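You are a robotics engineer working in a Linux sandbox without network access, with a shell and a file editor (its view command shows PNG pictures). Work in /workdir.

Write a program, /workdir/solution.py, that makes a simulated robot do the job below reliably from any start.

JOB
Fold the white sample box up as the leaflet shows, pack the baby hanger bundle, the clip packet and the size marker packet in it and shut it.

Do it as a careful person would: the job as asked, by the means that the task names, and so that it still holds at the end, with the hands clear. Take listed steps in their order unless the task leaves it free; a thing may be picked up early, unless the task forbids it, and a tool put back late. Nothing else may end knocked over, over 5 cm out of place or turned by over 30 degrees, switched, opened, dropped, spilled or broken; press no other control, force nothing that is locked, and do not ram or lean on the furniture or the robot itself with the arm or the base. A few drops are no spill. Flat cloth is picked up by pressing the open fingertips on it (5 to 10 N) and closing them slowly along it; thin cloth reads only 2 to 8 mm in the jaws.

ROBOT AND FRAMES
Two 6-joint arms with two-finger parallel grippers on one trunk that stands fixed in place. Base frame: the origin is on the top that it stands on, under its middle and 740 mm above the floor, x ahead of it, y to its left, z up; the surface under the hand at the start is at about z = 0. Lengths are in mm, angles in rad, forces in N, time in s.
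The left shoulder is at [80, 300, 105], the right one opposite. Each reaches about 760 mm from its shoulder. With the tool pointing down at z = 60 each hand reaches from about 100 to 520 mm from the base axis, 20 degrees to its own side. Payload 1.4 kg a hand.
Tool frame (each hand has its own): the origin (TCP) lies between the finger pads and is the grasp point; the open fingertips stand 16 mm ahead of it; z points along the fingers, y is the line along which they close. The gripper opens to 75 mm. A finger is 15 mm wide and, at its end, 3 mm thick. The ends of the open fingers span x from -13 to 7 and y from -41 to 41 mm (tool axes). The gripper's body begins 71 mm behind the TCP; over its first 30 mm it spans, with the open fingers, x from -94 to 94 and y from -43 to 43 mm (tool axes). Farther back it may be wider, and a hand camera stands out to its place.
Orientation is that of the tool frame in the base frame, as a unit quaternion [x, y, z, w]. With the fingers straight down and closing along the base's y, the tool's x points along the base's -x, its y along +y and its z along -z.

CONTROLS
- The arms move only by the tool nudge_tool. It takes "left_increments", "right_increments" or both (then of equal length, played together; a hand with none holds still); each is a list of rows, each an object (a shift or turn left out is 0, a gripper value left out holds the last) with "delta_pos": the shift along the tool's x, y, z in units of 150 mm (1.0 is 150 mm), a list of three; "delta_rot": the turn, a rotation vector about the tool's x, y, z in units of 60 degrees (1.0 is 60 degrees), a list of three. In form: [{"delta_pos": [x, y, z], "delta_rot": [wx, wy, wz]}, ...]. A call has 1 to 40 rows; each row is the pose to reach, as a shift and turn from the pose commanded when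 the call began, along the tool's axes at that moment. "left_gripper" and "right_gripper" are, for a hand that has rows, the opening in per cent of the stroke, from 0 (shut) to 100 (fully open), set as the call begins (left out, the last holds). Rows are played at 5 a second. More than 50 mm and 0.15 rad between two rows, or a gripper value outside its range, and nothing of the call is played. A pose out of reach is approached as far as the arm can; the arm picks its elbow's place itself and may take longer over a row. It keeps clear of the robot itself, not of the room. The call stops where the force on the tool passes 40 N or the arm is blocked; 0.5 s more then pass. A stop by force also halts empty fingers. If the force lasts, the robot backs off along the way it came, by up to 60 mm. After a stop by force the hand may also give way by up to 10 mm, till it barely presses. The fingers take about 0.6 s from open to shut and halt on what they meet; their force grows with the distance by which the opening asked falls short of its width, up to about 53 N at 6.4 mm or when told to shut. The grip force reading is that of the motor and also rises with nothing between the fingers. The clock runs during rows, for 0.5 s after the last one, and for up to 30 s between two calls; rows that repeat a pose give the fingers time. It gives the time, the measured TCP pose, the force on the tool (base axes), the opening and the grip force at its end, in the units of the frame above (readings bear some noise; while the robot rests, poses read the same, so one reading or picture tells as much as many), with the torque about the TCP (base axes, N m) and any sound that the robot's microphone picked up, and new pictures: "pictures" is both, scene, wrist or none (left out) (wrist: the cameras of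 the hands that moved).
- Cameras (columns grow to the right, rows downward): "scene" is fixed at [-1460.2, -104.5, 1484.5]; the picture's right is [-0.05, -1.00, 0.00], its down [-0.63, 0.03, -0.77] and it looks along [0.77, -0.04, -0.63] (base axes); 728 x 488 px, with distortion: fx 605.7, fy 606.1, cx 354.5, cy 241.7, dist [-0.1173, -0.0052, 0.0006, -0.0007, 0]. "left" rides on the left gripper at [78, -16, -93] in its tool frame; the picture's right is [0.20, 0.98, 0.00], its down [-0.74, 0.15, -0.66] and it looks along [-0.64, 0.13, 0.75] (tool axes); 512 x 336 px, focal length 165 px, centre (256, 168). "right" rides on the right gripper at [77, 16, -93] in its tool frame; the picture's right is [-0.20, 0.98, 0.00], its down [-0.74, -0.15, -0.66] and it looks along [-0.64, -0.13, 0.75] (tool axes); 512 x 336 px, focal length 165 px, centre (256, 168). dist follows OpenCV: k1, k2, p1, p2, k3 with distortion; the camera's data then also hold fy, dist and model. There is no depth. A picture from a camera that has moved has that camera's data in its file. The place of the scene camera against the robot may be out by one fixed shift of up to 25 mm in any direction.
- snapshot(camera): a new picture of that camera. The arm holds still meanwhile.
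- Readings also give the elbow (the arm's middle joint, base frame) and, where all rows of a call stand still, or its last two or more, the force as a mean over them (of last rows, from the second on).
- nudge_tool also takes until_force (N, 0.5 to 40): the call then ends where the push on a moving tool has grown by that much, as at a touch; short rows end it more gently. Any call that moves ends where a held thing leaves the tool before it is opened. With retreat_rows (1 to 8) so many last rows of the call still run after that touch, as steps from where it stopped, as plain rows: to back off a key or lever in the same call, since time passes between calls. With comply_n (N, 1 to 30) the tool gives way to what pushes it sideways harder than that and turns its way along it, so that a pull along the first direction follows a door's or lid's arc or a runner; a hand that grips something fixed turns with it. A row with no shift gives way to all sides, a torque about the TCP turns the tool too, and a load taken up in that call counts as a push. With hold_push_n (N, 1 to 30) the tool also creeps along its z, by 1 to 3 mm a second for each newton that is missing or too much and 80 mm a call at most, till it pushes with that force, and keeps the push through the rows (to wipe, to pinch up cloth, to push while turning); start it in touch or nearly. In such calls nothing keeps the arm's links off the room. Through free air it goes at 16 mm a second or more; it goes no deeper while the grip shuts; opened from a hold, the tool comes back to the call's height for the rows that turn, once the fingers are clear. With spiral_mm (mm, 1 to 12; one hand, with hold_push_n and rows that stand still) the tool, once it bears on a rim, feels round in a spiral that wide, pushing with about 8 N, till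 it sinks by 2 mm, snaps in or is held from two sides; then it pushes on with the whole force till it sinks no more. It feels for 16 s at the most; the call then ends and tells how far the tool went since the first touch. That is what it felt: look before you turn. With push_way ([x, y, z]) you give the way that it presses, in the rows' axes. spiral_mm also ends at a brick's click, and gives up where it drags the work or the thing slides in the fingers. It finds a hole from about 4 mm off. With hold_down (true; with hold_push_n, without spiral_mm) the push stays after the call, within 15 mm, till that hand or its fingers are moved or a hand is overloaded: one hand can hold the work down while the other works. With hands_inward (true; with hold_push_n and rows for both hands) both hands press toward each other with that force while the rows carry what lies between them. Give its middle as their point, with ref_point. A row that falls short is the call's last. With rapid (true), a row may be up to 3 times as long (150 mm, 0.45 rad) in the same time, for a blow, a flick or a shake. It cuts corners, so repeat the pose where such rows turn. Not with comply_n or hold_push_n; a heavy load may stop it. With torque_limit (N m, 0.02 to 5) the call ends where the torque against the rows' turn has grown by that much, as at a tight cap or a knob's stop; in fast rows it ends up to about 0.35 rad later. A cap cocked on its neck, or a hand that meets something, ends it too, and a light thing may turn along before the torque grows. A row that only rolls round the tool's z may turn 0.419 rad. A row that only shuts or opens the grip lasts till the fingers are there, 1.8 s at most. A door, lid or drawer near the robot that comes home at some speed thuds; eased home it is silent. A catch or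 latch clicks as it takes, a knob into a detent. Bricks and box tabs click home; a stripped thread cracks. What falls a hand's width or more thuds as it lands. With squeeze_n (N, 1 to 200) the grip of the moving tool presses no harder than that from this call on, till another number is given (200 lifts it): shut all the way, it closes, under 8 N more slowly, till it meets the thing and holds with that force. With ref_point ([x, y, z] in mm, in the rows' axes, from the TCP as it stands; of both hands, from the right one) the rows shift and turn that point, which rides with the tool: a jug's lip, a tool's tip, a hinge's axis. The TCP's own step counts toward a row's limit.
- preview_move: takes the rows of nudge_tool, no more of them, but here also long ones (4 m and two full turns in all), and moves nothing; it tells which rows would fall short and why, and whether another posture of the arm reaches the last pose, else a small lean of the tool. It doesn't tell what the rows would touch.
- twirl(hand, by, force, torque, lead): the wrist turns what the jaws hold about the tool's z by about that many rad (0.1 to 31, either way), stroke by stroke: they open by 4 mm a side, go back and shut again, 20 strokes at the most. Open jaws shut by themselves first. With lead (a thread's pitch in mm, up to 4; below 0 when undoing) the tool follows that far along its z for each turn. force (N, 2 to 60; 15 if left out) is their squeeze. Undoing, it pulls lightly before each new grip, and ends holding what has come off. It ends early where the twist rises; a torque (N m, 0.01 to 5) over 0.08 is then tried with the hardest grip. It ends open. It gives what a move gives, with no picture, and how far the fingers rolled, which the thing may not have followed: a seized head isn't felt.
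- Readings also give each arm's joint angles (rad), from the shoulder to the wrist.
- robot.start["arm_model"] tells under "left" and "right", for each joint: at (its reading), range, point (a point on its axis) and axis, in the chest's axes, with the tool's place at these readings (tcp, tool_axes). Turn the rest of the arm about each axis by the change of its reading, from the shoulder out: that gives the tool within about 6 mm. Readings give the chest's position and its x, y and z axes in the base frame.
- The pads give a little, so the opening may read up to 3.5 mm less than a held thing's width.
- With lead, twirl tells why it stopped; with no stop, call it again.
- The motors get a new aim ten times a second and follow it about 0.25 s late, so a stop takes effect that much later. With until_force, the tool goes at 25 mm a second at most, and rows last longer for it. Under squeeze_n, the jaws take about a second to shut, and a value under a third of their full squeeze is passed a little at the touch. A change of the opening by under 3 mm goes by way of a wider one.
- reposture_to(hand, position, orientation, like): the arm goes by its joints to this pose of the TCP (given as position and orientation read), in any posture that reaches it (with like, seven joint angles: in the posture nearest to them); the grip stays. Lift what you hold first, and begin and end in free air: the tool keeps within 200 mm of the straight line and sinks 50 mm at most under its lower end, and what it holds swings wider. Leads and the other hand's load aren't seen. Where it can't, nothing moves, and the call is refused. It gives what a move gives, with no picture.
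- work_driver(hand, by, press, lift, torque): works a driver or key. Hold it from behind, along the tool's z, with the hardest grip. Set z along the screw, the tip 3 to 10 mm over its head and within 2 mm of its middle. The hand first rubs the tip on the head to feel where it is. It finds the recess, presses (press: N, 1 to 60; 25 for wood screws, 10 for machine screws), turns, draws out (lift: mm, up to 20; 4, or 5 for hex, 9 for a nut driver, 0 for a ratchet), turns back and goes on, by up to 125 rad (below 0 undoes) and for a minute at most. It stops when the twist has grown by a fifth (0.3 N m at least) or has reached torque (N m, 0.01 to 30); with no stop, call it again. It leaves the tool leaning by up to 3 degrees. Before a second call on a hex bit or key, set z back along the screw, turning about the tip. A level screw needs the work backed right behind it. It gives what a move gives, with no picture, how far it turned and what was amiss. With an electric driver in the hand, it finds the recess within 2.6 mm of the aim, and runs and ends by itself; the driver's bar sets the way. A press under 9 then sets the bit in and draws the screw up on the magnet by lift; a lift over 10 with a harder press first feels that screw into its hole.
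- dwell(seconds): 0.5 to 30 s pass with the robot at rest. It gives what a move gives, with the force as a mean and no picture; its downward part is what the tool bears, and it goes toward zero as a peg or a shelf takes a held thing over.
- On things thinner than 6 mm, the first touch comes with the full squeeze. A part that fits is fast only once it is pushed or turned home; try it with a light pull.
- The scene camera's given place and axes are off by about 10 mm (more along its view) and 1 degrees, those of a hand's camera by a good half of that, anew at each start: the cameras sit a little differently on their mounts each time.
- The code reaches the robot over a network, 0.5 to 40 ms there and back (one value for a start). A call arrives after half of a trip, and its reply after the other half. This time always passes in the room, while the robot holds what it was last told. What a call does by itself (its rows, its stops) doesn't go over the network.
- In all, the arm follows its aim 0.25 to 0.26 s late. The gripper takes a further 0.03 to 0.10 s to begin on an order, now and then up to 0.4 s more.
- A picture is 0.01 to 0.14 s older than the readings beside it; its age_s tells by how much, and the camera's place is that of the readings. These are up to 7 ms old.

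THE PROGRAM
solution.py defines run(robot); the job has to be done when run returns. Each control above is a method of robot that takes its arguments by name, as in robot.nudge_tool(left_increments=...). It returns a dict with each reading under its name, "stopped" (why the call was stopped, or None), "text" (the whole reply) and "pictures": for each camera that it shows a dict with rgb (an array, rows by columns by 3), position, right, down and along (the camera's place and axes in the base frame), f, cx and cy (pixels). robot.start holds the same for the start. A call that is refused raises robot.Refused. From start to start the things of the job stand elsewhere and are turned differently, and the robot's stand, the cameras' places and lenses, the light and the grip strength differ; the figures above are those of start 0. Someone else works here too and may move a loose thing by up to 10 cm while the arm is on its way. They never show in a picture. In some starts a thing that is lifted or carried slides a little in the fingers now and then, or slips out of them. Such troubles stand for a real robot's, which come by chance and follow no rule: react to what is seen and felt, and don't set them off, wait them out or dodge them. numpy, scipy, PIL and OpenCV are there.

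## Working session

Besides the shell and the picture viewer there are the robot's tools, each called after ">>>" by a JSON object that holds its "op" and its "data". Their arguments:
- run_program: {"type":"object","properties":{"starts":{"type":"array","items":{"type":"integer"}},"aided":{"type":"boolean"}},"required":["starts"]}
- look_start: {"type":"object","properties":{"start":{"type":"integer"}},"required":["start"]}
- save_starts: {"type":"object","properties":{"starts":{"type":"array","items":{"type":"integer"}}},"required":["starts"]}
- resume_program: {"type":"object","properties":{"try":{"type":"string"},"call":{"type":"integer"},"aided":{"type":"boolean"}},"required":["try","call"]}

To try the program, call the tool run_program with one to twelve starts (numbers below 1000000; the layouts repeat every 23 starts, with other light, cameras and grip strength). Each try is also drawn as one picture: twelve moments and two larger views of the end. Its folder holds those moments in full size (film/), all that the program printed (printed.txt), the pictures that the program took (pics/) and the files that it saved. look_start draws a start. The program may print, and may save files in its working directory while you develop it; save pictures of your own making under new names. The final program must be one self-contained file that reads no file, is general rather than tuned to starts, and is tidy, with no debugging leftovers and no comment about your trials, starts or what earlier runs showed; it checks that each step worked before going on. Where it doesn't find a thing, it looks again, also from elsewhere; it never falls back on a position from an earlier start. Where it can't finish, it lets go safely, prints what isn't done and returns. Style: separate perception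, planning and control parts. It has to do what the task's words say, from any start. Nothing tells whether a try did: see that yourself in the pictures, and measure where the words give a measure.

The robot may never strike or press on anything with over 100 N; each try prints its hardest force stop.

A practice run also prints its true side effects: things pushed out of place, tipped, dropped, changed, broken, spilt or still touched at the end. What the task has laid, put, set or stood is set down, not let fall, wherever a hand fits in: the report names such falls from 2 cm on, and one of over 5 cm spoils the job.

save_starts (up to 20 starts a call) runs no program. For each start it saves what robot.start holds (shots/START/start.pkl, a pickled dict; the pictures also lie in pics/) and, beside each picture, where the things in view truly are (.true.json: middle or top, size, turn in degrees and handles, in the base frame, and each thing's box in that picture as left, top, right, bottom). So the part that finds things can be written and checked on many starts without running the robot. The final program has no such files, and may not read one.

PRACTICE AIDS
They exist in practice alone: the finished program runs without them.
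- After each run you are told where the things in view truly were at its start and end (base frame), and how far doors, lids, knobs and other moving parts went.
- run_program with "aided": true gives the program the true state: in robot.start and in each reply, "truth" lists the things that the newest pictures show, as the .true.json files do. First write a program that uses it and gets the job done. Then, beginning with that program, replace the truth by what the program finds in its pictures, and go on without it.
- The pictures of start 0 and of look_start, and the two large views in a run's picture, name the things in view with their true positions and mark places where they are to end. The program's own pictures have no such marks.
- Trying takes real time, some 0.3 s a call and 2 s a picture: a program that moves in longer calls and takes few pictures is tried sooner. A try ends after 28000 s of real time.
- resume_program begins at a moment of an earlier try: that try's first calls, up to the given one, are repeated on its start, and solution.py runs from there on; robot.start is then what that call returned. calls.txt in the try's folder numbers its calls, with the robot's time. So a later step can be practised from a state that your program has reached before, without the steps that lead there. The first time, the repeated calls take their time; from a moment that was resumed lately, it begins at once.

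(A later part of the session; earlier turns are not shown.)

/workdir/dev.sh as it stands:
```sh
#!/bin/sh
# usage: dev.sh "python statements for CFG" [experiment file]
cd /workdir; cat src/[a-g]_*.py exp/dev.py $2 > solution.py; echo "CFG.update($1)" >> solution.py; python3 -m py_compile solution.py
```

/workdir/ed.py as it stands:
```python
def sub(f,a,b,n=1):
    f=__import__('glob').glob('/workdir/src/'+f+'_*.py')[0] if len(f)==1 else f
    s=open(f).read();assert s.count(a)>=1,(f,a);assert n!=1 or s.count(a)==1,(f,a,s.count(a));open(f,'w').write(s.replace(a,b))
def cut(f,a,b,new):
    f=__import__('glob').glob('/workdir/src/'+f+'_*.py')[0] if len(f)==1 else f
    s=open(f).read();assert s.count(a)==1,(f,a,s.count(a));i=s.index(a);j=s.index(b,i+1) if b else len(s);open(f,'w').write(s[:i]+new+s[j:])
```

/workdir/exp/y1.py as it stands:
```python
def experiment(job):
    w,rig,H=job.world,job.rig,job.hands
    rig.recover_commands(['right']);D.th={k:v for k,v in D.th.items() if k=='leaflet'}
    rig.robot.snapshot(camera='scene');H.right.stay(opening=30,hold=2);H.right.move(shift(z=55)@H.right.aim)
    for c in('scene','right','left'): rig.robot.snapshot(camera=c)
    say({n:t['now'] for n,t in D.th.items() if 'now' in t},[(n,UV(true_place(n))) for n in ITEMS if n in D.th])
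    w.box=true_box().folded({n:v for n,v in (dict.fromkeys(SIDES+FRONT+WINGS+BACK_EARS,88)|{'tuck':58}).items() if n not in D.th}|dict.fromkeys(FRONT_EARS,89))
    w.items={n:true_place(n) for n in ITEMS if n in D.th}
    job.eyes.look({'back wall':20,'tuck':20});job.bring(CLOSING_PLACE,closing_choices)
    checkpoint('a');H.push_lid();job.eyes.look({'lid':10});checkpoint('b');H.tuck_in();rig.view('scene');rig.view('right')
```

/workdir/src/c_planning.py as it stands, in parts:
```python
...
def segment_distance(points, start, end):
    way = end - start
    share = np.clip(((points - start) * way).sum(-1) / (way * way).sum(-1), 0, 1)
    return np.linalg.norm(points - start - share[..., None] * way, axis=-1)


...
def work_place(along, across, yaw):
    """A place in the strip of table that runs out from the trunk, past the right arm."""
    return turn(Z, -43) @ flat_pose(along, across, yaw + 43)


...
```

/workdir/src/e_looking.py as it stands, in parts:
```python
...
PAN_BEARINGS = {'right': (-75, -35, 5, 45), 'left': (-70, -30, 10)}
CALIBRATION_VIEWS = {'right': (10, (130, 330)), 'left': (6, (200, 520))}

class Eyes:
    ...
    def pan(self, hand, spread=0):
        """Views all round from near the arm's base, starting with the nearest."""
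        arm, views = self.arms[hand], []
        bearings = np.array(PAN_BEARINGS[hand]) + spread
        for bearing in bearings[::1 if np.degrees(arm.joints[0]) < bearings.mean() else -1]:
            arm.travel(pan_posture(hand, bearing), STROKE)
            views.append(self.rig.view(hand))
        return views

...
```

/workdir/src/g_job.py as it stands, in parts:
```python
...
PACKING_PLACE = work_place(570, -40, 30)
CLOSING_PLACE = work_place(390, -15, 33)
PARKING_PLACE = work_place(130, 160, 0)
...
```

```bash
cd /workdir && python3 - <<'E'
from ed import *
sub('c',"/ (way * way).sum(-1), 0, 1)","/ ((way * way).sum(-1) + 1e-9), 0, 1)")
sub('e',"bearings = np.array(PAN_BEARINGS[hand]) + spread","bearings = np.clip(np.array(PAN_BEARINGS[hand]) + spread, *PAN_RANGE[hand])")
sub('e',"CALIBRATION_VIEWS = {","PAN_RANGE = {'right': (-100, 70), 'left': (-70, 100)}\nCALIBRATION_VIEWS = {")
sub('g',"work_place(390, -15, 33)","work_place(395, -15, 27)")
E
./dev.sh "last=11,resume=('058_start12',74)" exp/y1.py; cat src/b_perception.py
```

```text
# ======================================================================================
# Perception: pictures
# ======================================================================================

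FINGER_CORNERS = np.array([(x, y, z) for x, z, thick in ((-7, 16, 3), (7, 8, 3), (7, -55, 24), (-90, -67, 24))
                           for y in (0, thick)], float)
# Colours as (log of red over blue, log of green over both), reckoned from that of the table.
COLOURS = {'card': (0.49, 0.0), 'baby hanger bundle': (0.74, -0.34), 'clip packet': (0.23, 0.47),
           'size marker packet': (1.58, 0.03)}
USUAL_TABLE = np.array([-0.36, 0.04, 4.47])


def sample(image, pixels):
    flat = pixels.reshape(len(pixels), -1, 2).astype(np.float32)
    return cv2.remap(image, flat, None, cv2.INTER_LINEAR).reshape(pixels.shape[:-1])


class View:
    """A picture with its camera; for a hand's camera also the joint angles that were read."""

    def __init__(self, picture, screens, hand=None, joints=None, opening=0.0):
        self.rgb, self.screens, self.hand, self.joints = picture['rgb'], screens, hand, joints
        self.size = np.array(self.rgb.shape[1::-1])
        self.focal = np.array([picture['f'], picture.get('fy', picture['f'])])
        self.centre = np.array([picture['cx'], picture['cy']]) - 0.5
        self.radial = np.array(picture.get('dist', np.zeros(2)))[:2]
        axes = np.stack([picture['right'], picture['down'], picture['along']], 1)
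        self.given = pose(Rotation.from_matrix(axes).as_matrix(), picture['position'])
        self.free = np.ones(self.rgb.shape[:2], np.uint8)
        if hand:
            self.mount = inverse(tool_pose(hand, joints)) @ self.given
            self.hide_gripper(opening)
        self.blue = self.rgb[..., 2].astype(np.float32)
        self.off_table = self.rgb[..., 0] - 0.45 * self.blue

    def hide_gripper(self, opening):
        self.free = np.ones_like(self.free)
        for side in (1, -1):
            pixels = self.project(self.mount, (FINGER_CORNERS + (0, opening / 2, 0)) * (1, side, 1))[0]
            cv2.fillConvexPoly(self.free, cv2.convexHull(pixels.astype(np.int32)), 0)
        cv2.rectangle(self.free, (110, 262), (402, 336), 0, -1)
        self.free = cv2.erode(self.free, cv2.getStructuringElement(cv2.MORPH_ELLIPSE, (27, 27)))

    def imagined(self, joints, screens):
        """The same camera at another posture."""
        other = copy.copy(self)
        other.joints, other.screens = joints, screens
        return other

    def camera(self, errors):
        """The true pose of the camera, given each hand's errors."""
        if not self.hand:
            return self.given
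        error = errors[self.hand]
        tool = tool_pose(self.hand, self.joints + joint_errors(self.hand, self.joints, error))
        return base_error(self.hand, error) @ tool @ self.mount @ small_motion(error[6:12])

    def error_screws(self, camera):
        """How the camera moves with each of its hand's errors."""
        points, axes, _ = chain(self.hand, self.joints)
        return np.vstack([screws(axes, points), frame_screws(camera), frame_screws(shift(*ARM_BASE[self.hand]))])

    def slopes(self, camera, points, normals):
        """How far points move in the picture along given directions there, as factors of a screw's six numbers."""
        local = (points - camera[:3, 3]) @ camera[:3, :3]
        across = normals * self.focal / local[:, 2:]
        gradient = np.c_[across, -(across * local[:, :2]).sum(1) / local[:, 2]] @ camera[:3, :3].T
        return np.c_[np.cross(points, gradient), gradient]

    def project(self, camera, points):
        local = (points - camera[:3, 3]) @ camera[:3, :3]
        flat = local[..., :2] / np.maximum(local[..., 2:], 1.0)
        if self.radial.any():
            squared = np.minimum((flat ** 2).sum(-1, keepdims=True), 1.0)
            flat = flat * (1 + self.radial[0] * squared + self.radial[1] * squared ** 2)
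        return flat * self.focal + self.centre, local[..., 2]

    def rays(self, camera, pixels):
        flat = seen = (np.asarray(pixels, float) - self.centre) / self.focal
        for _ in range(5 if self.radial.any() else 0):
            squared = (flat ** 2).sum(-1, keepdims=True)
            flat = seen / (1 + self.radial[0] * squared + self.radial[1] * squared ** 2)
        return unit(np.concatenate([flat, np.ones_like(flat[..., :1])], -1)) @ camera[:3, :3].T

    def usable(self, pixels, depth, border=6):
        inside = (depth > 15) & (pixels > border).all(-1) & (pixels < self.size - 1 - border).all(-1)
        index = np.where(inside[..., None], pixels, 0).astype(int)
        return inside & (self.free[index[..., 1], index[..., 0]] > 0)

    def screened(self, camera, rays):
        """Which rays meet a part of the robot."""
        offsets = self.screens[:, :3] - camera[:3, 3]
        along = rays @ offsets.T
        return ((along > 0) & ((offsets ** 2).sum(1) - along ** 2 < self.screens[:, 3] ** 2)).any(-1)

    def open_mask(self, camera, hidden_by=(), step=4):
        """The pixels that neither the robot nor the given slabs (with their frames) cover."""
        grid = np.stack(np.meshgrid(*[np.arange(step / 2, size, step) for size in self.size]), -1)
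        rays = self.rays(camera, grid.reshape(-1, 2))
        covered = self.screened(camera, rays)
        for frame, slab in hidden_by:
            covered |= np.isfinite(slab.depth(frame, camera[:3, 3], rays))
        mask = (~covered).reshape(grid.shape[:2]).astype(np.uint8)
        return cv2.resize(mask, tuple(self.size), interpolation=cv2.INTER_NEAREST) * self.free

    def tints(self):
        """Colour and brightness of each pixel, reckoned from those of the table."""
        logs = np.log(cv2.GaussianBlur(self.rgb.astype(np.float32), (0, 0), 0.6) + 3)
        red, green, blue = np.moveaxis(logs, -1, 0)
        tints = np.stack([red - blue, green - (red + blue) / 2, logs.mean(-1)], -1)
        plain = tints[::4, ::4][(np.abs(tints[::4, ::4, 1]) < 0.2) & (tints[::4, ::4, 2] > 3.5)]
        bluest = np.percentile(plain[:, 0], 3) if len(plain) else 0.0
        table = np.median(plain[plain[:, 0] < bluest + 0.22], 0) if bluest < -0.12 else USUAL_TABLE
        return tints - table.astype(np.float32)


def card_evidence(view):
    """For each pixel: 1 where it looks like card, -1 where like the table, 0 where like neither."""
    tints = view.tints()
    share = tints[..., 0] / COLOURS['card'][0]
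    plausible = np.clip(2 - np.abs(tints[..., 1]) / 0.1, 0, 1) * np.clip((1.5 - share) / 0.2, 0, 1)
    evidence = np.clip(2.6 * (share - 0.5), -1, 1) * plausible
    return np.where(evidence > 0, evidence * np.clip(tints[..., 2] / 0.4, 0, 1), evidence)


def item_mask(view, name):
    """The pixels that have a thing's colour; for a packet also what is printed on it."""
    tints, colour = view.tints(), np.array(COLOURS[name], np.float32)
    distance = np.linalg.norm((tints[..., :2] - colour) * (0.5, 1), axis=-1)
    others = np.min([np.linalg.norm((tints[..., :2] - other) * (0.5, 1), axis=-1)
                     for other in ((0, 0), COLOURS['card'], (0.85, 0.05))], 0)
    mask = ((distance < others) & (distance < 0.3) & (tints[..., 2] > -1.7)).astype(np.uint8)
    if ITEMS[name].solid:
        joined = cv2.morphologyEx(mask, cv2.MORPH_CLOSE, np.ones((5, 5), np.uint8))
        for contour in cv2.findContours(joined, cv2.RETR_EXTERNAL, cv2.CHAIN_APPROX_SIMPLE)[0]:
            cv2.fillConvexPoly(mask, cv2.convexHull(contour), 1)
    return mask


# ======================================================================================
# Perception: where a shape lies
# ======================================================================================

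class Sight(NamedTuple):
    """A view, its camera's pose, and for each pixel the evidence for or against a thing."""
    view: View
    camera: np.ndarray
    evidence: np.ndarray

    def at(self, points):
        pixels, depth = self.view.project(self.camera.astype(np.float32), points.astype(np.float32))
        return sample(self.evidence, np.clip(pixels, -9, 9999)) * (depth > 15)


def card_sight(view, errors, hidden_by=()):
    camera = view.camera(errors)
    return Sight(view, camera, (card_evidence(view) * view.open_mask(camera, hidden_by)).astype(np.float32))


def item_sight(view, errors, name, hidden_by=()):
    camera = view.camera(errors)
    mask = item_mask(view, name)
    evidence = (2.0 * mask - 1) * np.maximum(view.open_mask(camera, hidden_by), mask * view.free)
    return Sight(view, camera, evidence.astype(np.float32))


def rim_points(shape, margin, count):
    """Random points near the edges of a shape's slabs."""
    random = np.random.default_rng(0)
    lengths = [np.linalg.norm(slab.sides, axis=1) for _, slab in shape]
    total, points = sum(each.sum() for each in lengths), []
    for (frame, slab), each in zip(shape, lengths):
        side = random.choice(len(each), int(count * each.sum() / total) + 1, p=each / each.sum())
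        along, out, up = random.uniform((0, -margin, slab.low[2]), (1, margin, slab.high[2]), (len(side), 3)).T
        points.append(apply(frame, slab.outline[side] + along[:, None] * slab.sides[side]
                            + out[:, None] * slab.outward[side] + up[:, None] * Z))
    points = np.vstack(points)
    return points[points[:, 2] > -1]


def silhouette_weights(shape, points, eye):
    """Positive for the points that the shape covers as seen from an eye, negative for the others."""
    rays = unit(points - eye)
    covered = np.any([np.isfinite(slab.depth(frame, eye, rays)) for frame, slab in shape], 0)
    return np.where(covered, 0.5 / max(covered.sum(), 1), -0.5 / max((~covered).sum(), 1))


def search_place(sights, shape, guess, reach, yaw_reach, step, finest, count=260):
    """The place near a guess where a shape fits the evidence best, and how well (1 for each perfect view)."""
    radius = np.linalg.norm(outline_points(shape)[:, :2], axis=1).max()
    centre, middle_yaw = guess[:3, 3], yaw_of(guess)
    while True:
        points, yaw_step = rim_points(shape, max(2.5 * step, 5.0), count), np.degrees(1.3 * step / radius)
        offsets = step * np.arange(-np.ceil(reach / step), np.ceil(reach / step) + 1)
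        grid = centre + np.array([(x, y, 0) for x in offsets for y in offsets if np.hypot(x, y) <= reach + step])
        best = (-np.inf,)
        for yaw in middle_yaw + np.linspace(-yaw_reach, yaw_reach, 2 * int(np.ceil(yaw_reach / yaw_step)) + 1):
            place = flat_pose(*centre[:2], yaw)
            spread = (grid - centre)[:, None] + apply(place, points)
            scores = sum(sight.at(spread) @ silhouette_weights(shape, points, apply(inverse(place), sight.camera[:3, 3]))
                         for sight in sights)
            best = max(best, (scores.max(), yaw, *grid[scores.argmax()]))
        score, middle_yaw, centre = best[0], best[1], np.array(best[2:])
        if step <= finest:
            return flat_pose(*centre[:2], middle_yaw), score
        reach, yaw_reach, step, count = 1.6 * step, 1.6 * yaw_step, max(step / 2.5, finest), max(count, 700)


def item_spots(sight, name):
    """Where a view shows patches of a thing's colour and about its size: (pixel count, place) of each."""
    mask = cv2.morphologyEx((sight.evidence > 0).astype(np.uint8), cv2.MORPH_CLOSE, np.ones((3, 3), np.uint8))
    count, labels = cv2.connectedComponents(mask)
    size = np.ptp(outline_points(ITEMS[name].shape)[:, 0])
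    table = np.abs(sight.view.tints()[..., :2]).max(-1) < 0.2
    eye, spots = sight.camera[:3, 3], []
    for label in np.flatnonzero(np.bincount(labels.ravel(), minlength=count)[1:] >= 12) + 1:
        patch = (labels == label).astype(np.uint8)
        rays = sight.view.rays(sight.camera, np.argwhere(patch)[:, ::-1])
        if rays[:, 2].max() > -0.12:
            continue
        points = eye + rays * ((ITEM_HEIGHT / 2 - eye[2]) / rays[:, 2:])
        middle, extent = cv2.minAreaRect(points[:, :2].astype(np.float32))[:2]
        ring = cv2.dilate(patch, np.ones((11, 11), np.uint8)) > cv2.dilate(patch, np.ones((3, 3), np.uint8))
        near = min(np.linalg.norm(ARM_BASE[hand][:2] - middle) for hand in HANDS) < 850
        if near and 0.35 * size < max(extent) < 1.5 * size + 45 and table[ring].mean() > 0.25:
            spots.append((len(points), flat_pose(*middle, 0.0)))
    return spots


def find_item(sight, name, guess, reach):
    """The place of a thing in one view, or None."""
    place, score = search_place([sight], ITEMS[name].shape, guess, reach, 90 if ITEMS[name].solid else 180,
                                7.0, 1.0, count=160)
    return place if score > 0.4 else None


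def table_share(sights, points):
    """For rows of points: the share of each row that some view shows as bare table."""
    return (np.min([sight.at(points) for sight in sights], 0) < -0.5).mean(-1)


# ======================================================================================
# Perception: the edges of the box
# ======================================================================================

def make_edge_marks(spacing=5.0):
    """Points along the panels' edges: panel, point, outward normal, and whether the card is cut there."""
    marks, flat = [], Box(np.eye(4)).shape()
    for index, (name, panel) in enumerate(PANELS.items()):
        for start, side, normal in zip(panel.outline, panel.sides, panel.outward):
            count = int(np.linalg.norm(side) / spacing)
            points = start + np.arange(1, count)[:, None] / max(count, 1) * side
            creased = np.any([slab.holds(frame, apply(flat[index][0], points + 0.6 * normal)) for frame, slab in flat], 0)
            tabs = (name == 'inner wall') & (np.abs(np.abs(points[:, 0]) - 62.5) < 22) & (normal[1] > 0.9)
            marks += [(index, *point, *normal, not crease) for point, crease in zip(points[~tabs], creased[~tabs])]
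    marks = np.array(marks)
    return marks[:, 0].astype(int), marks[:, 1:4], marks[:, 4:7], marks[:, 7] > 0


MARK_PANEL, MARK_POINT, MARK_NORMAL, MARK_CUT = make_edge_marks()
PANEL_PLANES = np.array([np.resize(np.c_[panel.normals, panel.limits], (8, 4)) for panel in PANELS.values()])
# A camera's pose is known no better than this, in degrees and mm, however well its hand's errors are.
POSE_SPREAD = np.array([0.12] * 3 + [0.7] * 3)
EDGE_WEIGHT = 1.0


def panel_depths(frames, eye, rays):
    """How far each ray goes till it meets each panel."""
    normals = PANEL_PLANES[..., :3] @ np.swapaxes(frames[:, :3, :3], 1, 2)
    gaps = (PANEL_PLANES[..., 3] - (normals * (eye - frames[:, None, :3, 3])).sum(-1)).astype(np.float32)
    slopes = normals.astype(np.float32) @ rays.T.astype(np.float32) + 1e-12
    reach = gaps[..., None] / slopes
    enter = np.where(slopes < 0, reach, 0).max(1)
    return np.where(enter < np.where(slopes < 0, np.inf, reach).min(1), enter, np.inf).T


class Edges:
    """The edges of the box that a view should show: outlines against the table, and dark cut rims on card."""

    def __init__(self, view, camera, frames, leaflet, crease='floor'):
        marks = np.flatnonzero(TURNS_WITH[crease][MARK_PANEL])
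        middles = np.einsum('nij,nj->ni', frames[MARK_PANEL[marks], :3, :3], MARK_POINT[marks]) + frames[MARK_PANEL[marks], :3, 3]
        pixels, depth = view.project(camera, middles)
        usable = view.usable(pixels, depth)
        marks, middles, pixels = marks[usable], middles[usable], pixels[usable]
        panel, axes, eye = MARK_PANEL[marks], frames[MARK_PANEL[marks], :3, :3], camera[:3, 3]
        outward, face = np.einsum('nij,nj->ni', axes, MARK_NORMAL[marks]), axes[:, :, 2]
        tangent = view.project(camera, middles + np.cross(outward, face))[0] - pixels
        normal = unit(tangent[:, ::-1] * (1, -1) + 1e-9)

        def across(step):
            return ((view.project(camera, middles + step)[0] - pixels) * normal).sum(1)

        normal *= np.where(across(outward) < 0, -1, 1)[:, None]
        half = across(face * CARD / 2)
        rim = np.abs(half)[:, None]
        rays = view.rays(camera, pixels)
        distance = np.linalg.norm(middles - eye, axis=1)
        front = panel_depths(frames, eye, rays)
        front[np.arange(len(marks)), panel] = np.inf
        behind = panel_depths(frames, eye, view.rays(camera, pixels + (rim + 3) * normal)).min(1)
        clear = (front.min(1) > distance - 4) & ~view.screened(camera, rays)
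        outline = np.isinf(behind) & (across(20 * outward) + 2 * rim[:, 0] > 3)
        if leaflet is not None:
            outline &= np.all([np.isinf(slab.depth(leaflet @ frame, eye, rays)) for frame, slab in LEAFLET], 0)
        cut = (np.isfinite(behind) & (behind > distance + 4) & MARK_CUT[marks] & (rim[:, 0] > 0.5)
               & ((outward * rays).sum(1) < -0.3))
        keep = clear & (outline | cut)
        self.view, self.panel, self.outline = view, panel[keep], outline[keep]
        self.pixels = (pixels + (rim * normal) * outline[:, None])[keep]
        self.normals, self.rim = normal[keep], rim[keep]
        self.slopes = view.slopes(camera, middles[keep], self.normals)
        # Points that crowd together in the picture tell no more than one.
        self.weights = np.minimum(np.linalg.norm(tangent, axis=1) * 2, 1)[keep] * np.where(self.outline, 1.0, 0.6)

    def profiles(self, reach):
        """Steps across each edge, how much the picture looks like the edge there, and where it is sharpest."""
        steps = np.arange(-reach, reach + 0.01, 0.25 if reach < 5 else 0.5)

        def along(image, offset):
            return sample(image, self.pixels[:, None] + (steps + offset)[..., None] * self.normals[:, None])

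        card, blue = self.view.off_table, self.view.blue
        inner, outer = along(card, -1.5), along(card, 1.5)
        contrast = (inner - outer) / (np.abs(inner) + np.abs(outer) + 14)
        slope = along(card, -0.75) - along(card, 0.75)
        dark = along(blue, -self.rim / 2) + along(blue, self.rim / 2)
        flank = 2 * np.minimum(along(blue, -self.rim - 2), along(blue, self.rim + 2))
        ridge = 2.5 * (flank - dark) / (flank + 20)
        outline = self.outline[:, None]
        return steps, np.where(outline, contrast, ridge), np.where(outline, slope, ridge)

    def match(self, reach):
        """Find each edge within a reach (pixels) of where it should be."""
        self.likeness, self.misses = np.zeros((2, len(self.panel)))
        if len(self.panel):
            steps, likeness, sharpness = self.profiles(reach + 1)
            best = (likeness * (1 - 0.3 * (steps / (reach + 1)) ** 2)).argmax(1)
            weights = np.where(np.abs(steps - steps[best][:, None]) <= 1.5, np.maximum(sharpness, 0), 0)
            weights = np.maximum(weights - 0.6 * weights.max(1, keepdims=True), 0) + 1e-9
            self.misses, self.likeness = weights @ steps / weights.sum(1), likeness.max(1)
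        self.found = (self.likeness > 0.27) & (np.abs(self.misses) < reach + 0.5)
        return self


FINGER_ENDS = np.array([(4.75, 39.3, 15.4), (4.75, -39.3, 15.4)])


def hand_prior(views):
    """What is known of a hand's errors from where its open fingers end in its pictures: values and information."""
    view, errors, information = views[0], USUAL_ERRORS.copy(), np.diag(ERROR_SPREAD ** -2.0)
    brightest = np.max([each.rgb.mean(-1, dtype=np.float32) for each in views], 0)
    steps, ends, pixels = np.arange(-26, 26, 0.25), [], []
    for end, guess in zip(FINGER_ENDS, view.project(view.mount, FINGER_ENDS)[0]):
        grid = guess + np.stack(np.meshgrid(steps, steps), -1)
        patch = sample(brightest, grid)
        finger, ground = np.percentile(patch, (2, 60))
        dark = patch < (finger + ground) / 2
        if ground > 2 * finger:
            labels = cv2.connectedComponents(dark.astype(np.uint8))[1]
            points = grid[labels == np.bincount(labels[dark]).argmax()]
            top = points[points[:, 1] < points[:, 1].min() + 3]
            if np.ptp(top[:, 0]) < 9:
                ends, pixels = ends + [end, end], pixels + list(top.mean(0))
    for _ in range(3 if ends else 0):
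        camera, axes = view.mount @ small_motion(errors[6:12]), np.tile(np.eye(2), (len(ends) // 2, 1))
        slopes = np.pad(-view.slopes(camera, np.array(ends), axes) @ frame_screws(camera).T, ((0, 0), (6, 6)))
        misses = pixels - (view.project(camera, np.array(ends))[0] * axes).sum(1)
        information = np.diag(ERROR_SPREAD ** -2.0) + 4 * slopes.T @ slopes
        errors += np.linalg.solve(information, 4 * slopes.T @ misses - (errors - USUAL_ERRORS) / ERROR_SPREAD ** 2)
    return errors, information


class Unknowns:
    """What a fit may change: the box's place, some creases and, given some views of a hand, that hand's errors."""

    def __init__(self, box, errors, creases=(), place_spread=30.0, hand_views=()):
        self.box, self.errors, self.creases = box, errors, list(creases)
        self.names = ['x', 'y', 'yaw'] + self.creases
        self.start = self.centre = np.r_[np.zeros(3), [box.angles[name] for name in creases]]
        spreads = [CREASE_SPREAD.get(name, 12.0) for name in creases]
        self.prior = np.diag(np.r_[place_spread * np.array([1, 1, 0.35]), spreads] ** -2.0)
        self.hand = hand_views[0].hand if hand_views else None
        if self.hand:
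            values, information = hand_prior(hand_views)
            self.start, self.centre = np.r_[self.start, errors[self.hand]], np.r_[self.centre, values]
            self.prior = block_diag(self.prior, information)

    def state(self, x):
        first = len(self.names)
        return (Box(self.box.place @ flat_pose(*x[:3]), self.box.angles | dict(zip(self.creases, x[3:first]))),
                self.errors | ({self.hand: x[first:]} if self.hand else {}))

    def linearise(self, x, views, leaflet, nudges):
        """For each view: its edges, and how they move across the picture with the unknowns and with the camera."""
        box, errors = self.state(x)
        frames = box.frames()
        hinges = frames[[list(PANELS).index(name) for name in self.creases]]
        motions = np.vstack([frame_screws(box.place)[[3, 4, 2]], screws(hinges[:, :3, 0], hinges[:, :3, 3])])
        moving = np.array([TURNS_WITH[name] for name in ['floor'] * 3 + self.creases]).T
        for view, nudge in zip(views, nudges):
            camera = view.camera(errors) @ small_motion(nudge)
            edges = Edges(view, camera, frames, leaflet)
            slopes = edges.slopes @ motions.T * moving[edges.panel]
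            if self.hand:
                slopes = np.c_[slopes, -edges.slopes @ view.error_screws(camera).T]
            yield edges, slopes, -edges.slopes @ frame_screws(camera).T

    def gain(self, view, leaflet):
        """The information about the unknowns that a view should give."""
        edges, slopes, own = next(self.linearise(self.start, [view], leaflet, np.zeros((1, 6))))
        weights = EDGE_WEIGHT * edges.weights[:, None]
        shared = own.T @ (slopes * weights)
        return slopes.T @ (slopes * weights) - shared.T @ np.linalg.solve(
            own.T @ (own * weights) + np.diag(POSE_SPREAD ** -2.0), shared)


CREASE_SPREAD = {'wall top': 2.0, 'lid': 2.0}


class Fit:
    """The unknowns fitted to the edges in some views, with the doubt in each and how well the pictures agree."""

    def __init__(self, unknowns, views, leaflet, reaches):
        size = len(unknowns.start)
        x, centre = (np.pad(each, (0, 6 * len(views))) for each in (unknowns.start, unknowns.centre))
        prior = block_diag(unknowns.prior, np.diag(np.tile(POSE_SPREAD, len(views)) ** -2.0))
        for reach in reaches:
            seen, slopes, own = zip(*unknowns.linearise(x[:size], views, leaflet, x[size:].reshape(-1, 6)))
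            misses = np.concatenate([edges.match(reach).misses for edges in seen])
            counted = np.concatenate([edges.found * edges.weights for edges in seen])
            slopes, step = np.c_[np.vstack(slopes), block_diag(*own)], np.zeros(len(x))
            for width in np.geomspace(reach / 1.5, max(reach / 5, 0.6), 6):
                weights = EDGE_WEIGHT * counted / (1 + ((slopes @ step - misses) / width) ** 2) ** 2 / max(1.0, width)
                information = slopes.T @ (slopes * weights[:, None]) + prior
                step = np.linalg.solve(information, slopes.T @ (misses * weights) - prior @ (x - centre))
            x = x + step
        covariance = np.linalg.inv(information)[:size, :size]
        self.creases, (self.box, self.errors) = unknowns.creases, unknowns.state(x[:size])
        self.information, self.doubt = np.linalg.inv(covariance), dict(zip(unknowns.names, np.sqrt(np.diag(covariance))))
        self.panel = np.concatenate([edges.panel for edges in seen])
        self.weights = np.concatenate([edges.weights for edges in seen])
        self.agrees = (counted > 0) & (np.abs(slopes @ step - misses) < 1.4)

    def agreement(self, crease='floor'):
        """The share of the expected edge points, of all panels that turn with a crease, that the pictures show."""
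        weights = self.weights * TURNS_WITH[crease][self.panel]
        return weights @ self.agrees / (weights.sum() + 3)


def scan_crease(views, errors, box, leaflet, name, span):
    """The angle, within a span of the expected one, at which a crease fits the pictures best."""
    changes = np.arange(-span, span + 0.1, 4.0)
    changes = changes[np.abs(box.angles[name] + changes - 45) < 75]
    cameras, scores = [view.camera(errors) for view in views], []
    for change in changes:
        frames = box.folded({name: box.angles[name] + change}).frames()
        seen = [Edges(view, camera, frames, leaflet, name).match(2.5) for view, camera in zip(views, cameras)]
        scores.append(sum(edges.weights @ (edges.found * (1 - (edges.misses / 5) ** 2) - 0.3) for edges in seen))
    return box.angles[name] + changes[np.argmax(scores - 1.5 * (changes / span) ** 2)]


def read_box(views, errors, box, leaflet, spans, place_spread=30.0):
    """Fit the box's place and its folded creases; spans tells for some creases how far off they may be."""
    rough = Fit(Unknowns(box, errors, spans, place_spread), views, leaflet, (14, 8, 4)).box
    for name in CREASES:
        if name in spans:
            rough = rough.folded({name: box.angles[name]})
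            rough = rough.folded({name: scan_crease(views, errors, rough, leaflet, name, spans[name])})
    creases = [name for name in CREASES if name in spans or abs(box.angles[name]) > 3
               or (name in FRONT_EARS + BACK_EARS and box.angles[PANELS[name].parent] > 45)]
    return Fit(Unknowns(rough, errors, creases, place_spread), views, leaflet, (5, 3, 2))


def find_blank(views, errors, guess):
    """Search widely for the flat box, in all turns, and fit it with the errors of the hand that saw it."""
    sights, shape, fits = [card_sight(view, errors) for view in views], Box(np.eye(4)).shape(), []
    found = [search_place(sights, shape, guess @ turn(Z, yaw), 280, 12, 30, 12) for yaw in range(0, 360, 30)]
    for place, _ in sorted(found, key=lambda each: -each[1])[:6]:
        fits += [Fit(Unknowns(Box(place @ shift(y=along)), errors, hand_views=views), views, None, (20, 14, 9, 5))
                 for along in (-60, 0, 60)]
        best = max(fits, key=Fit.agreement)
        if best.agreement() > 0.8:
            break
    return Fit(Unknowns(best.box, best.errors, hand_views=views), views, None, (12, 8, 5, 3))


def find_leaflet(views, errors, box, guess, reach):
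    """The leaflet's outline changes with the place it is seen from, so a wide search is made in parts."""
    sights = [card_sight(view, errors, placed_shape(box.place, box.shape())) for view in views if view.hand]
    parts = [guess @ shift(x=along) for along in np.arange(-reach, reach + 1, 70)]
    return max((search_place(sights, LEAFLET, part, 60, 20, 16, 3) for part in parts), key=lambda found: found[1])[0]
```

>>> {"op": "resume_program", "data": {"try": "052_start12", "call": 469, "aided": true}}

```text
start 12: the program ran to its end; ended at 1179 s after 78 calls; force stops 0; side effects: samples lid is still touched; picture: runs/063_start12/film.png
truly, at the start (base frame, mm): white sample box middle [320.0, -315.0, 2.0], turned 53.0 degrees; baby hanger bundle middle [210.0, 102.0, 8.0], turned 49.0 degrees; white sample box inside top [319.0, -314.0, 3.0], turned 53.0 degrees; clip packet middle [310.0, 314.0, 9.0], turned -21.0 degrees; size marker packet middle [537.0, -549.0, 9.0], turned -139.0 degrees; white sample box right side middle [405.0, -203.0, 2.0], turned to 0.0 degrees (shut 90.0, open 0.0); white sample box front wall middle [417.0, -388.0, 2.0], turned to -0.0 degrees (shut 90.0, open 0.0); white sample box right front ear middle [499.0, -274.0, 2.0], turned to -0.0 degrees (shut 90.0, open 0.0); white sample box wall top middle [443.0, -408.0, 2.0], turned to -0.0 degrees (shut 90.0, open 0.0); white sample box inner wall middle [468.0, -427.0, 2.0], turned to -0.0 degrees (shut 90.0, open 0.0); white sample box back wall middle [224.0, -242.0, 2.0], turned to -0.0 degrees (shut 90.0, open 0.0); white sample box right back ear middle [311.0, -132.0, 2.0], turned to 0.0 degrees (shut 90.0, open 0.0); leaflet middle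 [572.0, -137.0, 133.0], turned -34.0 degrees; white sample box left side middle [236.0, -427.0, 2.0], turned to 0.0 degrees (shut 90.0, open 0.0); white sample box left front ear middle [330.0, -498.0, 2.0], turned to -0.0 degrees (shut 90.0, open 0.0); white sample box left back ear middle [142.0, -356.0, 2.0], turned to 0.0 degrees (shut 90.0, open 0.0)
truly, at the end (base frame, mm): white sample box middle [253.0, -244.0, 2.0], turned 31.0 degrees; baby hanger bundle middle [210.0, 102.0, 8.0], turned 49.0 degrees; clip packet middle [310.0, 314.0, 9.0], turned -21.0 degrees; size marker packet middle [559.0, -602.0, 9.0], turned -133.0 degrees; white sample box lid flap middle [304.0, -329.0, 92.0], turned to 16.1 degrees (shut 90.0, open 0.0); white sample box wall top middle [298.0, -320.0, 60.0], turned to 87.3 degrees (shut 90.0, open 0.0); white sample box inner wall middle [296.0, -316.0, 31.0], turned to 92.0 degrees (shut 90.0, open 0.0); white sample box left lid wing middle [162.0, -296.0, 55.0], turned to 94.7 degrees (shut 90.0, open 0.0); white sample box front wall middle [300.0, -322.0, 31.0], turned to 89.5 degrees (shut 90.0, open 0.0); white sample box left side middle [156.0, -301.0, 31.0], turned to 89.2 degrees (shut 90.0, open 0.0); white sample box lid middle [248.0, -235.0, 77.0], turned to 81.5 degrees (shut 90.0, open 0.0); white sample box right lid wing middle [344.0, -187.0, 55.0], turned to 89.6 degrees (shut 90.0, open 0.0); white sample box right side middle [349.0, -186.0, 31.0], turned to 89.2 degrees (shut 90.0, open 0.0); white sample box left back ear middle [136.0, -210.0, 31.0], turned to 89.4 degrees (shut 90.0, open 0.0); white sample box right back ear middle [278.0, -125.0, 31.0], turned to 89.4 degrees (shut 90.0, open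 0.0); white sample box back wall middle [205.0, -164.0, 31.0], turned to 87.0 degrees (shut 90.0, open 0.0)
truly, parts that move: white sample box right side turns from 90 (shut) to 0 (open) degrees: 0 at the start, 0 to 89.2 on the way, 89.2 at the end; white sample box front wall turns from 90 (shut) to 0 (open) degrees: -0 at the start, -0 to 89.6 on the way, 89.5 at the end; white sample box right front ear turns from 90 (shut) to 0 (open) degrees: -0 at the start, -0 to -0 on the way, -0 at the end; white sample box wall top turns from 90 (shut) to 0 (open) degrees: -0 at the start, -0 to 87.4 on the way, 87.3 at the end; white sample box inner wall turns from 90 (shut) to 0 (open) degrees: -0 at the start, -0 to 95.4 on the way, 92 at the end; white sample box back wall turns from 90 (shut) to 0 (open) degrees: -0 at the start, -0 to 90.4 on the way, 87 at the end; white sample box right back ear turns from 90 (shut) to 0 (open) degrees: 0 at the start, 0 to 90 on the way, 89.4 at the end; white sample box left side turns from 90 (shut) to 0 (open) degrees: 0 at the start, 0 to 89.2 on the way, 89.2 at the end
88 BAD look err(-2.0 1.1 0.2) lfe0+89 rfe0+89
102 BAD look err(-0.1 2.1 -0.2) ls89+3 rlw90+4 rfe0+89
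129 BAD look err(0.2 0.4 0.0) l54-5 ls89+3 lbe90-5 rlw90+4 rfe0+89 rbe90-6
152 END
152 sim 1179 real 200 cpu 25 mem 248
```

```bash
cd /workdir && grep -v "^[0-9]*    read" runs/063_start12/full.txt | tail -48 | cut -c1-150
```

```text
93   r:take_wall:2316 tip[111 28 37] e[0 -1 1]1d F[0 1 2] g35.8 
94   r:pinch:2085 tip[111 28 36] e[1 -2 1]1d F[-1 0 4] g2.1 
95   r:slide:2329 tip[113 30 37] e[3 -2 1]1d F[5 -2 2] g2.1 (400 -14 27)
96   r:leave_wall:2320 tip[111 31 36] e[2 -1 0]1d F[4 -2 1] g28.2 
97   r:leave_wall:2321 tip[114 32 86] e[4 -1 -1]1d F[0 -1 -2] g28.2 
100   r:travel:1874 tip[30 41 64] e[4 0 0]1d F[4 0 2] g28.2 
102 BAD look err(-0.1 2.1 -0.2) ls89+3 rlw90+4 rfe0+89
102  > push_lid
102    choice 0.4 Style(along=-60, lean=30, flip=1)
102    choice 0.0 LidWay(along=70, yaw=0, roll=-100, pitches=(45, 30))
103   r:travel:1874 tip[60 -130 60] e[1 0 2]1d F[-2 5 0] g0.2  lfe=90
106   r:push_lid:2364 tip[56 -98 21] e[-3 0 -3]1d F[1 -5 0] g0.2 (397 -12 27)
106  > swing_lid  136.0
107   l:travel:1874 tip[68 322 154] e[-2 0 2]1d F[0 -3 3] g0.0 
108   l:swing_lid:2340 tip[71 293 131] e[1 1 -6]1d F[-1 1 2] g0.0  bw=34
109   l:swing_lid:2340 tip[71 261 170] e[1 -1 -5]0d F[-1 3 -3] g0.0 (399 -13 27) bw=44 l=0
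110   l:swing_lid:2340 tip[71 224 200] e[1 1 -5]1d F[-1 4 -3] g0.0  bw=54 l=2 rbe=87
111   l:swing_lid:2340 tip[71 177 222] e[2 -1 3]1d F[-1 4 -1] g0.0 (398 -12 27) bw=65 l=4
112   l:swing_lid:2340 tip[71 131 234] e[2 -3 12]3d F[0 6 -1] g0.0  bw=75 l=6 rbe=88
113   l:swing_lid:2340 tip[72 89 237] e[2 -4 20]3d F[0 6 0] g0.0  bw=83 l=8
114   l:swing_lid:2340 tip[72 63 235] e[3 -1 25]4d F[-1 7 0] g0.0  bw=89 rbe=90
115   l:swing_lid:2340 tip[72 31 223] e[3 -4 22]4d F[1 7 -1] g0.0  bw=90 l=20
116   l:swing_lid:2340 tip[72 1 209] e[2 -6 22]4d F[0 7 0] g0.0  l=31
117   l:swing_lid:2340 tip[72 -47 162] e[0 -4 -4]1d F[0 6 0] g0.0 (374 -8 29) l=54
118   l:swing_lid:2340 tip[72 -47 163] e[0 -5 -3]1d F[0 5 0] g0.0 
120   r:push_lid:2367 tip[60 -157 61] e[2 0 2]1d F[-1 5 -1] g0.2 
124   r:travel:1874 tip[38 109 59] e[-2 0 -4]2d F[0 0 2] g0.2 (375 -8 29) lbe=90
127   r:travel:1874 tip[-20 131 115] e[3 -1 2]1d F[0 0 -3] g0.2 
129 BAD look err(0.2 0.4 0.0) l54-5 ls89+3 lbe90-5 rlw90+4 rfe0+89 rbe90-6
129  > tuck_in
129    choice 17.0 Style(along=55, lean=30, flip=1)
131   r:travel:1874 tip[-54 -28 181] e[1 2 0]0d F[2 1 3] g71.4 
134   r:tuck_in:2375 tip[-58 -48 154] e[-3 1 -4]1d F[2 2 2] g71.4 
135   l:tuck_in:2376 tip[74 25 210] e[1 -3 -1]0d F[-1 -6 1] g0.0 (370 -6 32)
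136   r:tuck_in:2378 tip[-58 -70 121] e[-1 -2 -7]1d F[2 2 -2] g71.4 (371 -7 32) l=67
137   r:tuck_in:2382 tip[-59 -58 126] e[-3 -4 -2]1d F[-2 -3 3] g53.5 (374 -10 34) l=66 t=58
138   r:tuck_in:2382 tip[-58 -66 119] e[-1 -6 -6]1d F[1 2 -3] g48.4 (367 -7 32) l=68
139   r:tuck_in:2382 tip[-58 -71 117] e[-1 -7 -5]1d F[0 4 -3] g42.7 (362 -4 31) l=70
140   r:tuck_in:2382 tip[-59 -74 115] e[-1 -7 -6]1d F[1 4 -2] g35.8 (356 -1 31) l=72
141   r:tuck_in:2384 tip[-59 -81 96] e[-1 -6 -5]1d F[2 3 -1] g35.4 (356 0 31) l=78
142   r:tuck_in:2384 tip[-60 -85 77] e[-1 -7 -6]1d F[1 4 -1] g35.4  l=83
143   r:tuck_in:2385 tip[-61 -84 87] e[-2 -1 -2]0d F[-1 -2 3] g36.6 
144   r:tuck_in:2387 tip[-62 -85 70] e[-3 1 8]1d F[-4 2 21] g36.5  l=88 t=6
145   r:tuck_in:2388 tip[-64 -83 67] e[-4 3 5]2d F[-2 1 28] g36.5  t=-2
147   r:tuck_in:2390 tip[-61 -85 69] e[-2 1 7]1d F[-3 1 15] g36.8  wt=87 iw=92
148   r:tuck_in:2391 tip[-61 -85 101] e[-2 -1 -6]2d F[-1 2 -3] g36.6 (357 0 31) l=82 t=16
152 END
152 sim 1179 real 200 cpu 25 mem 248
```

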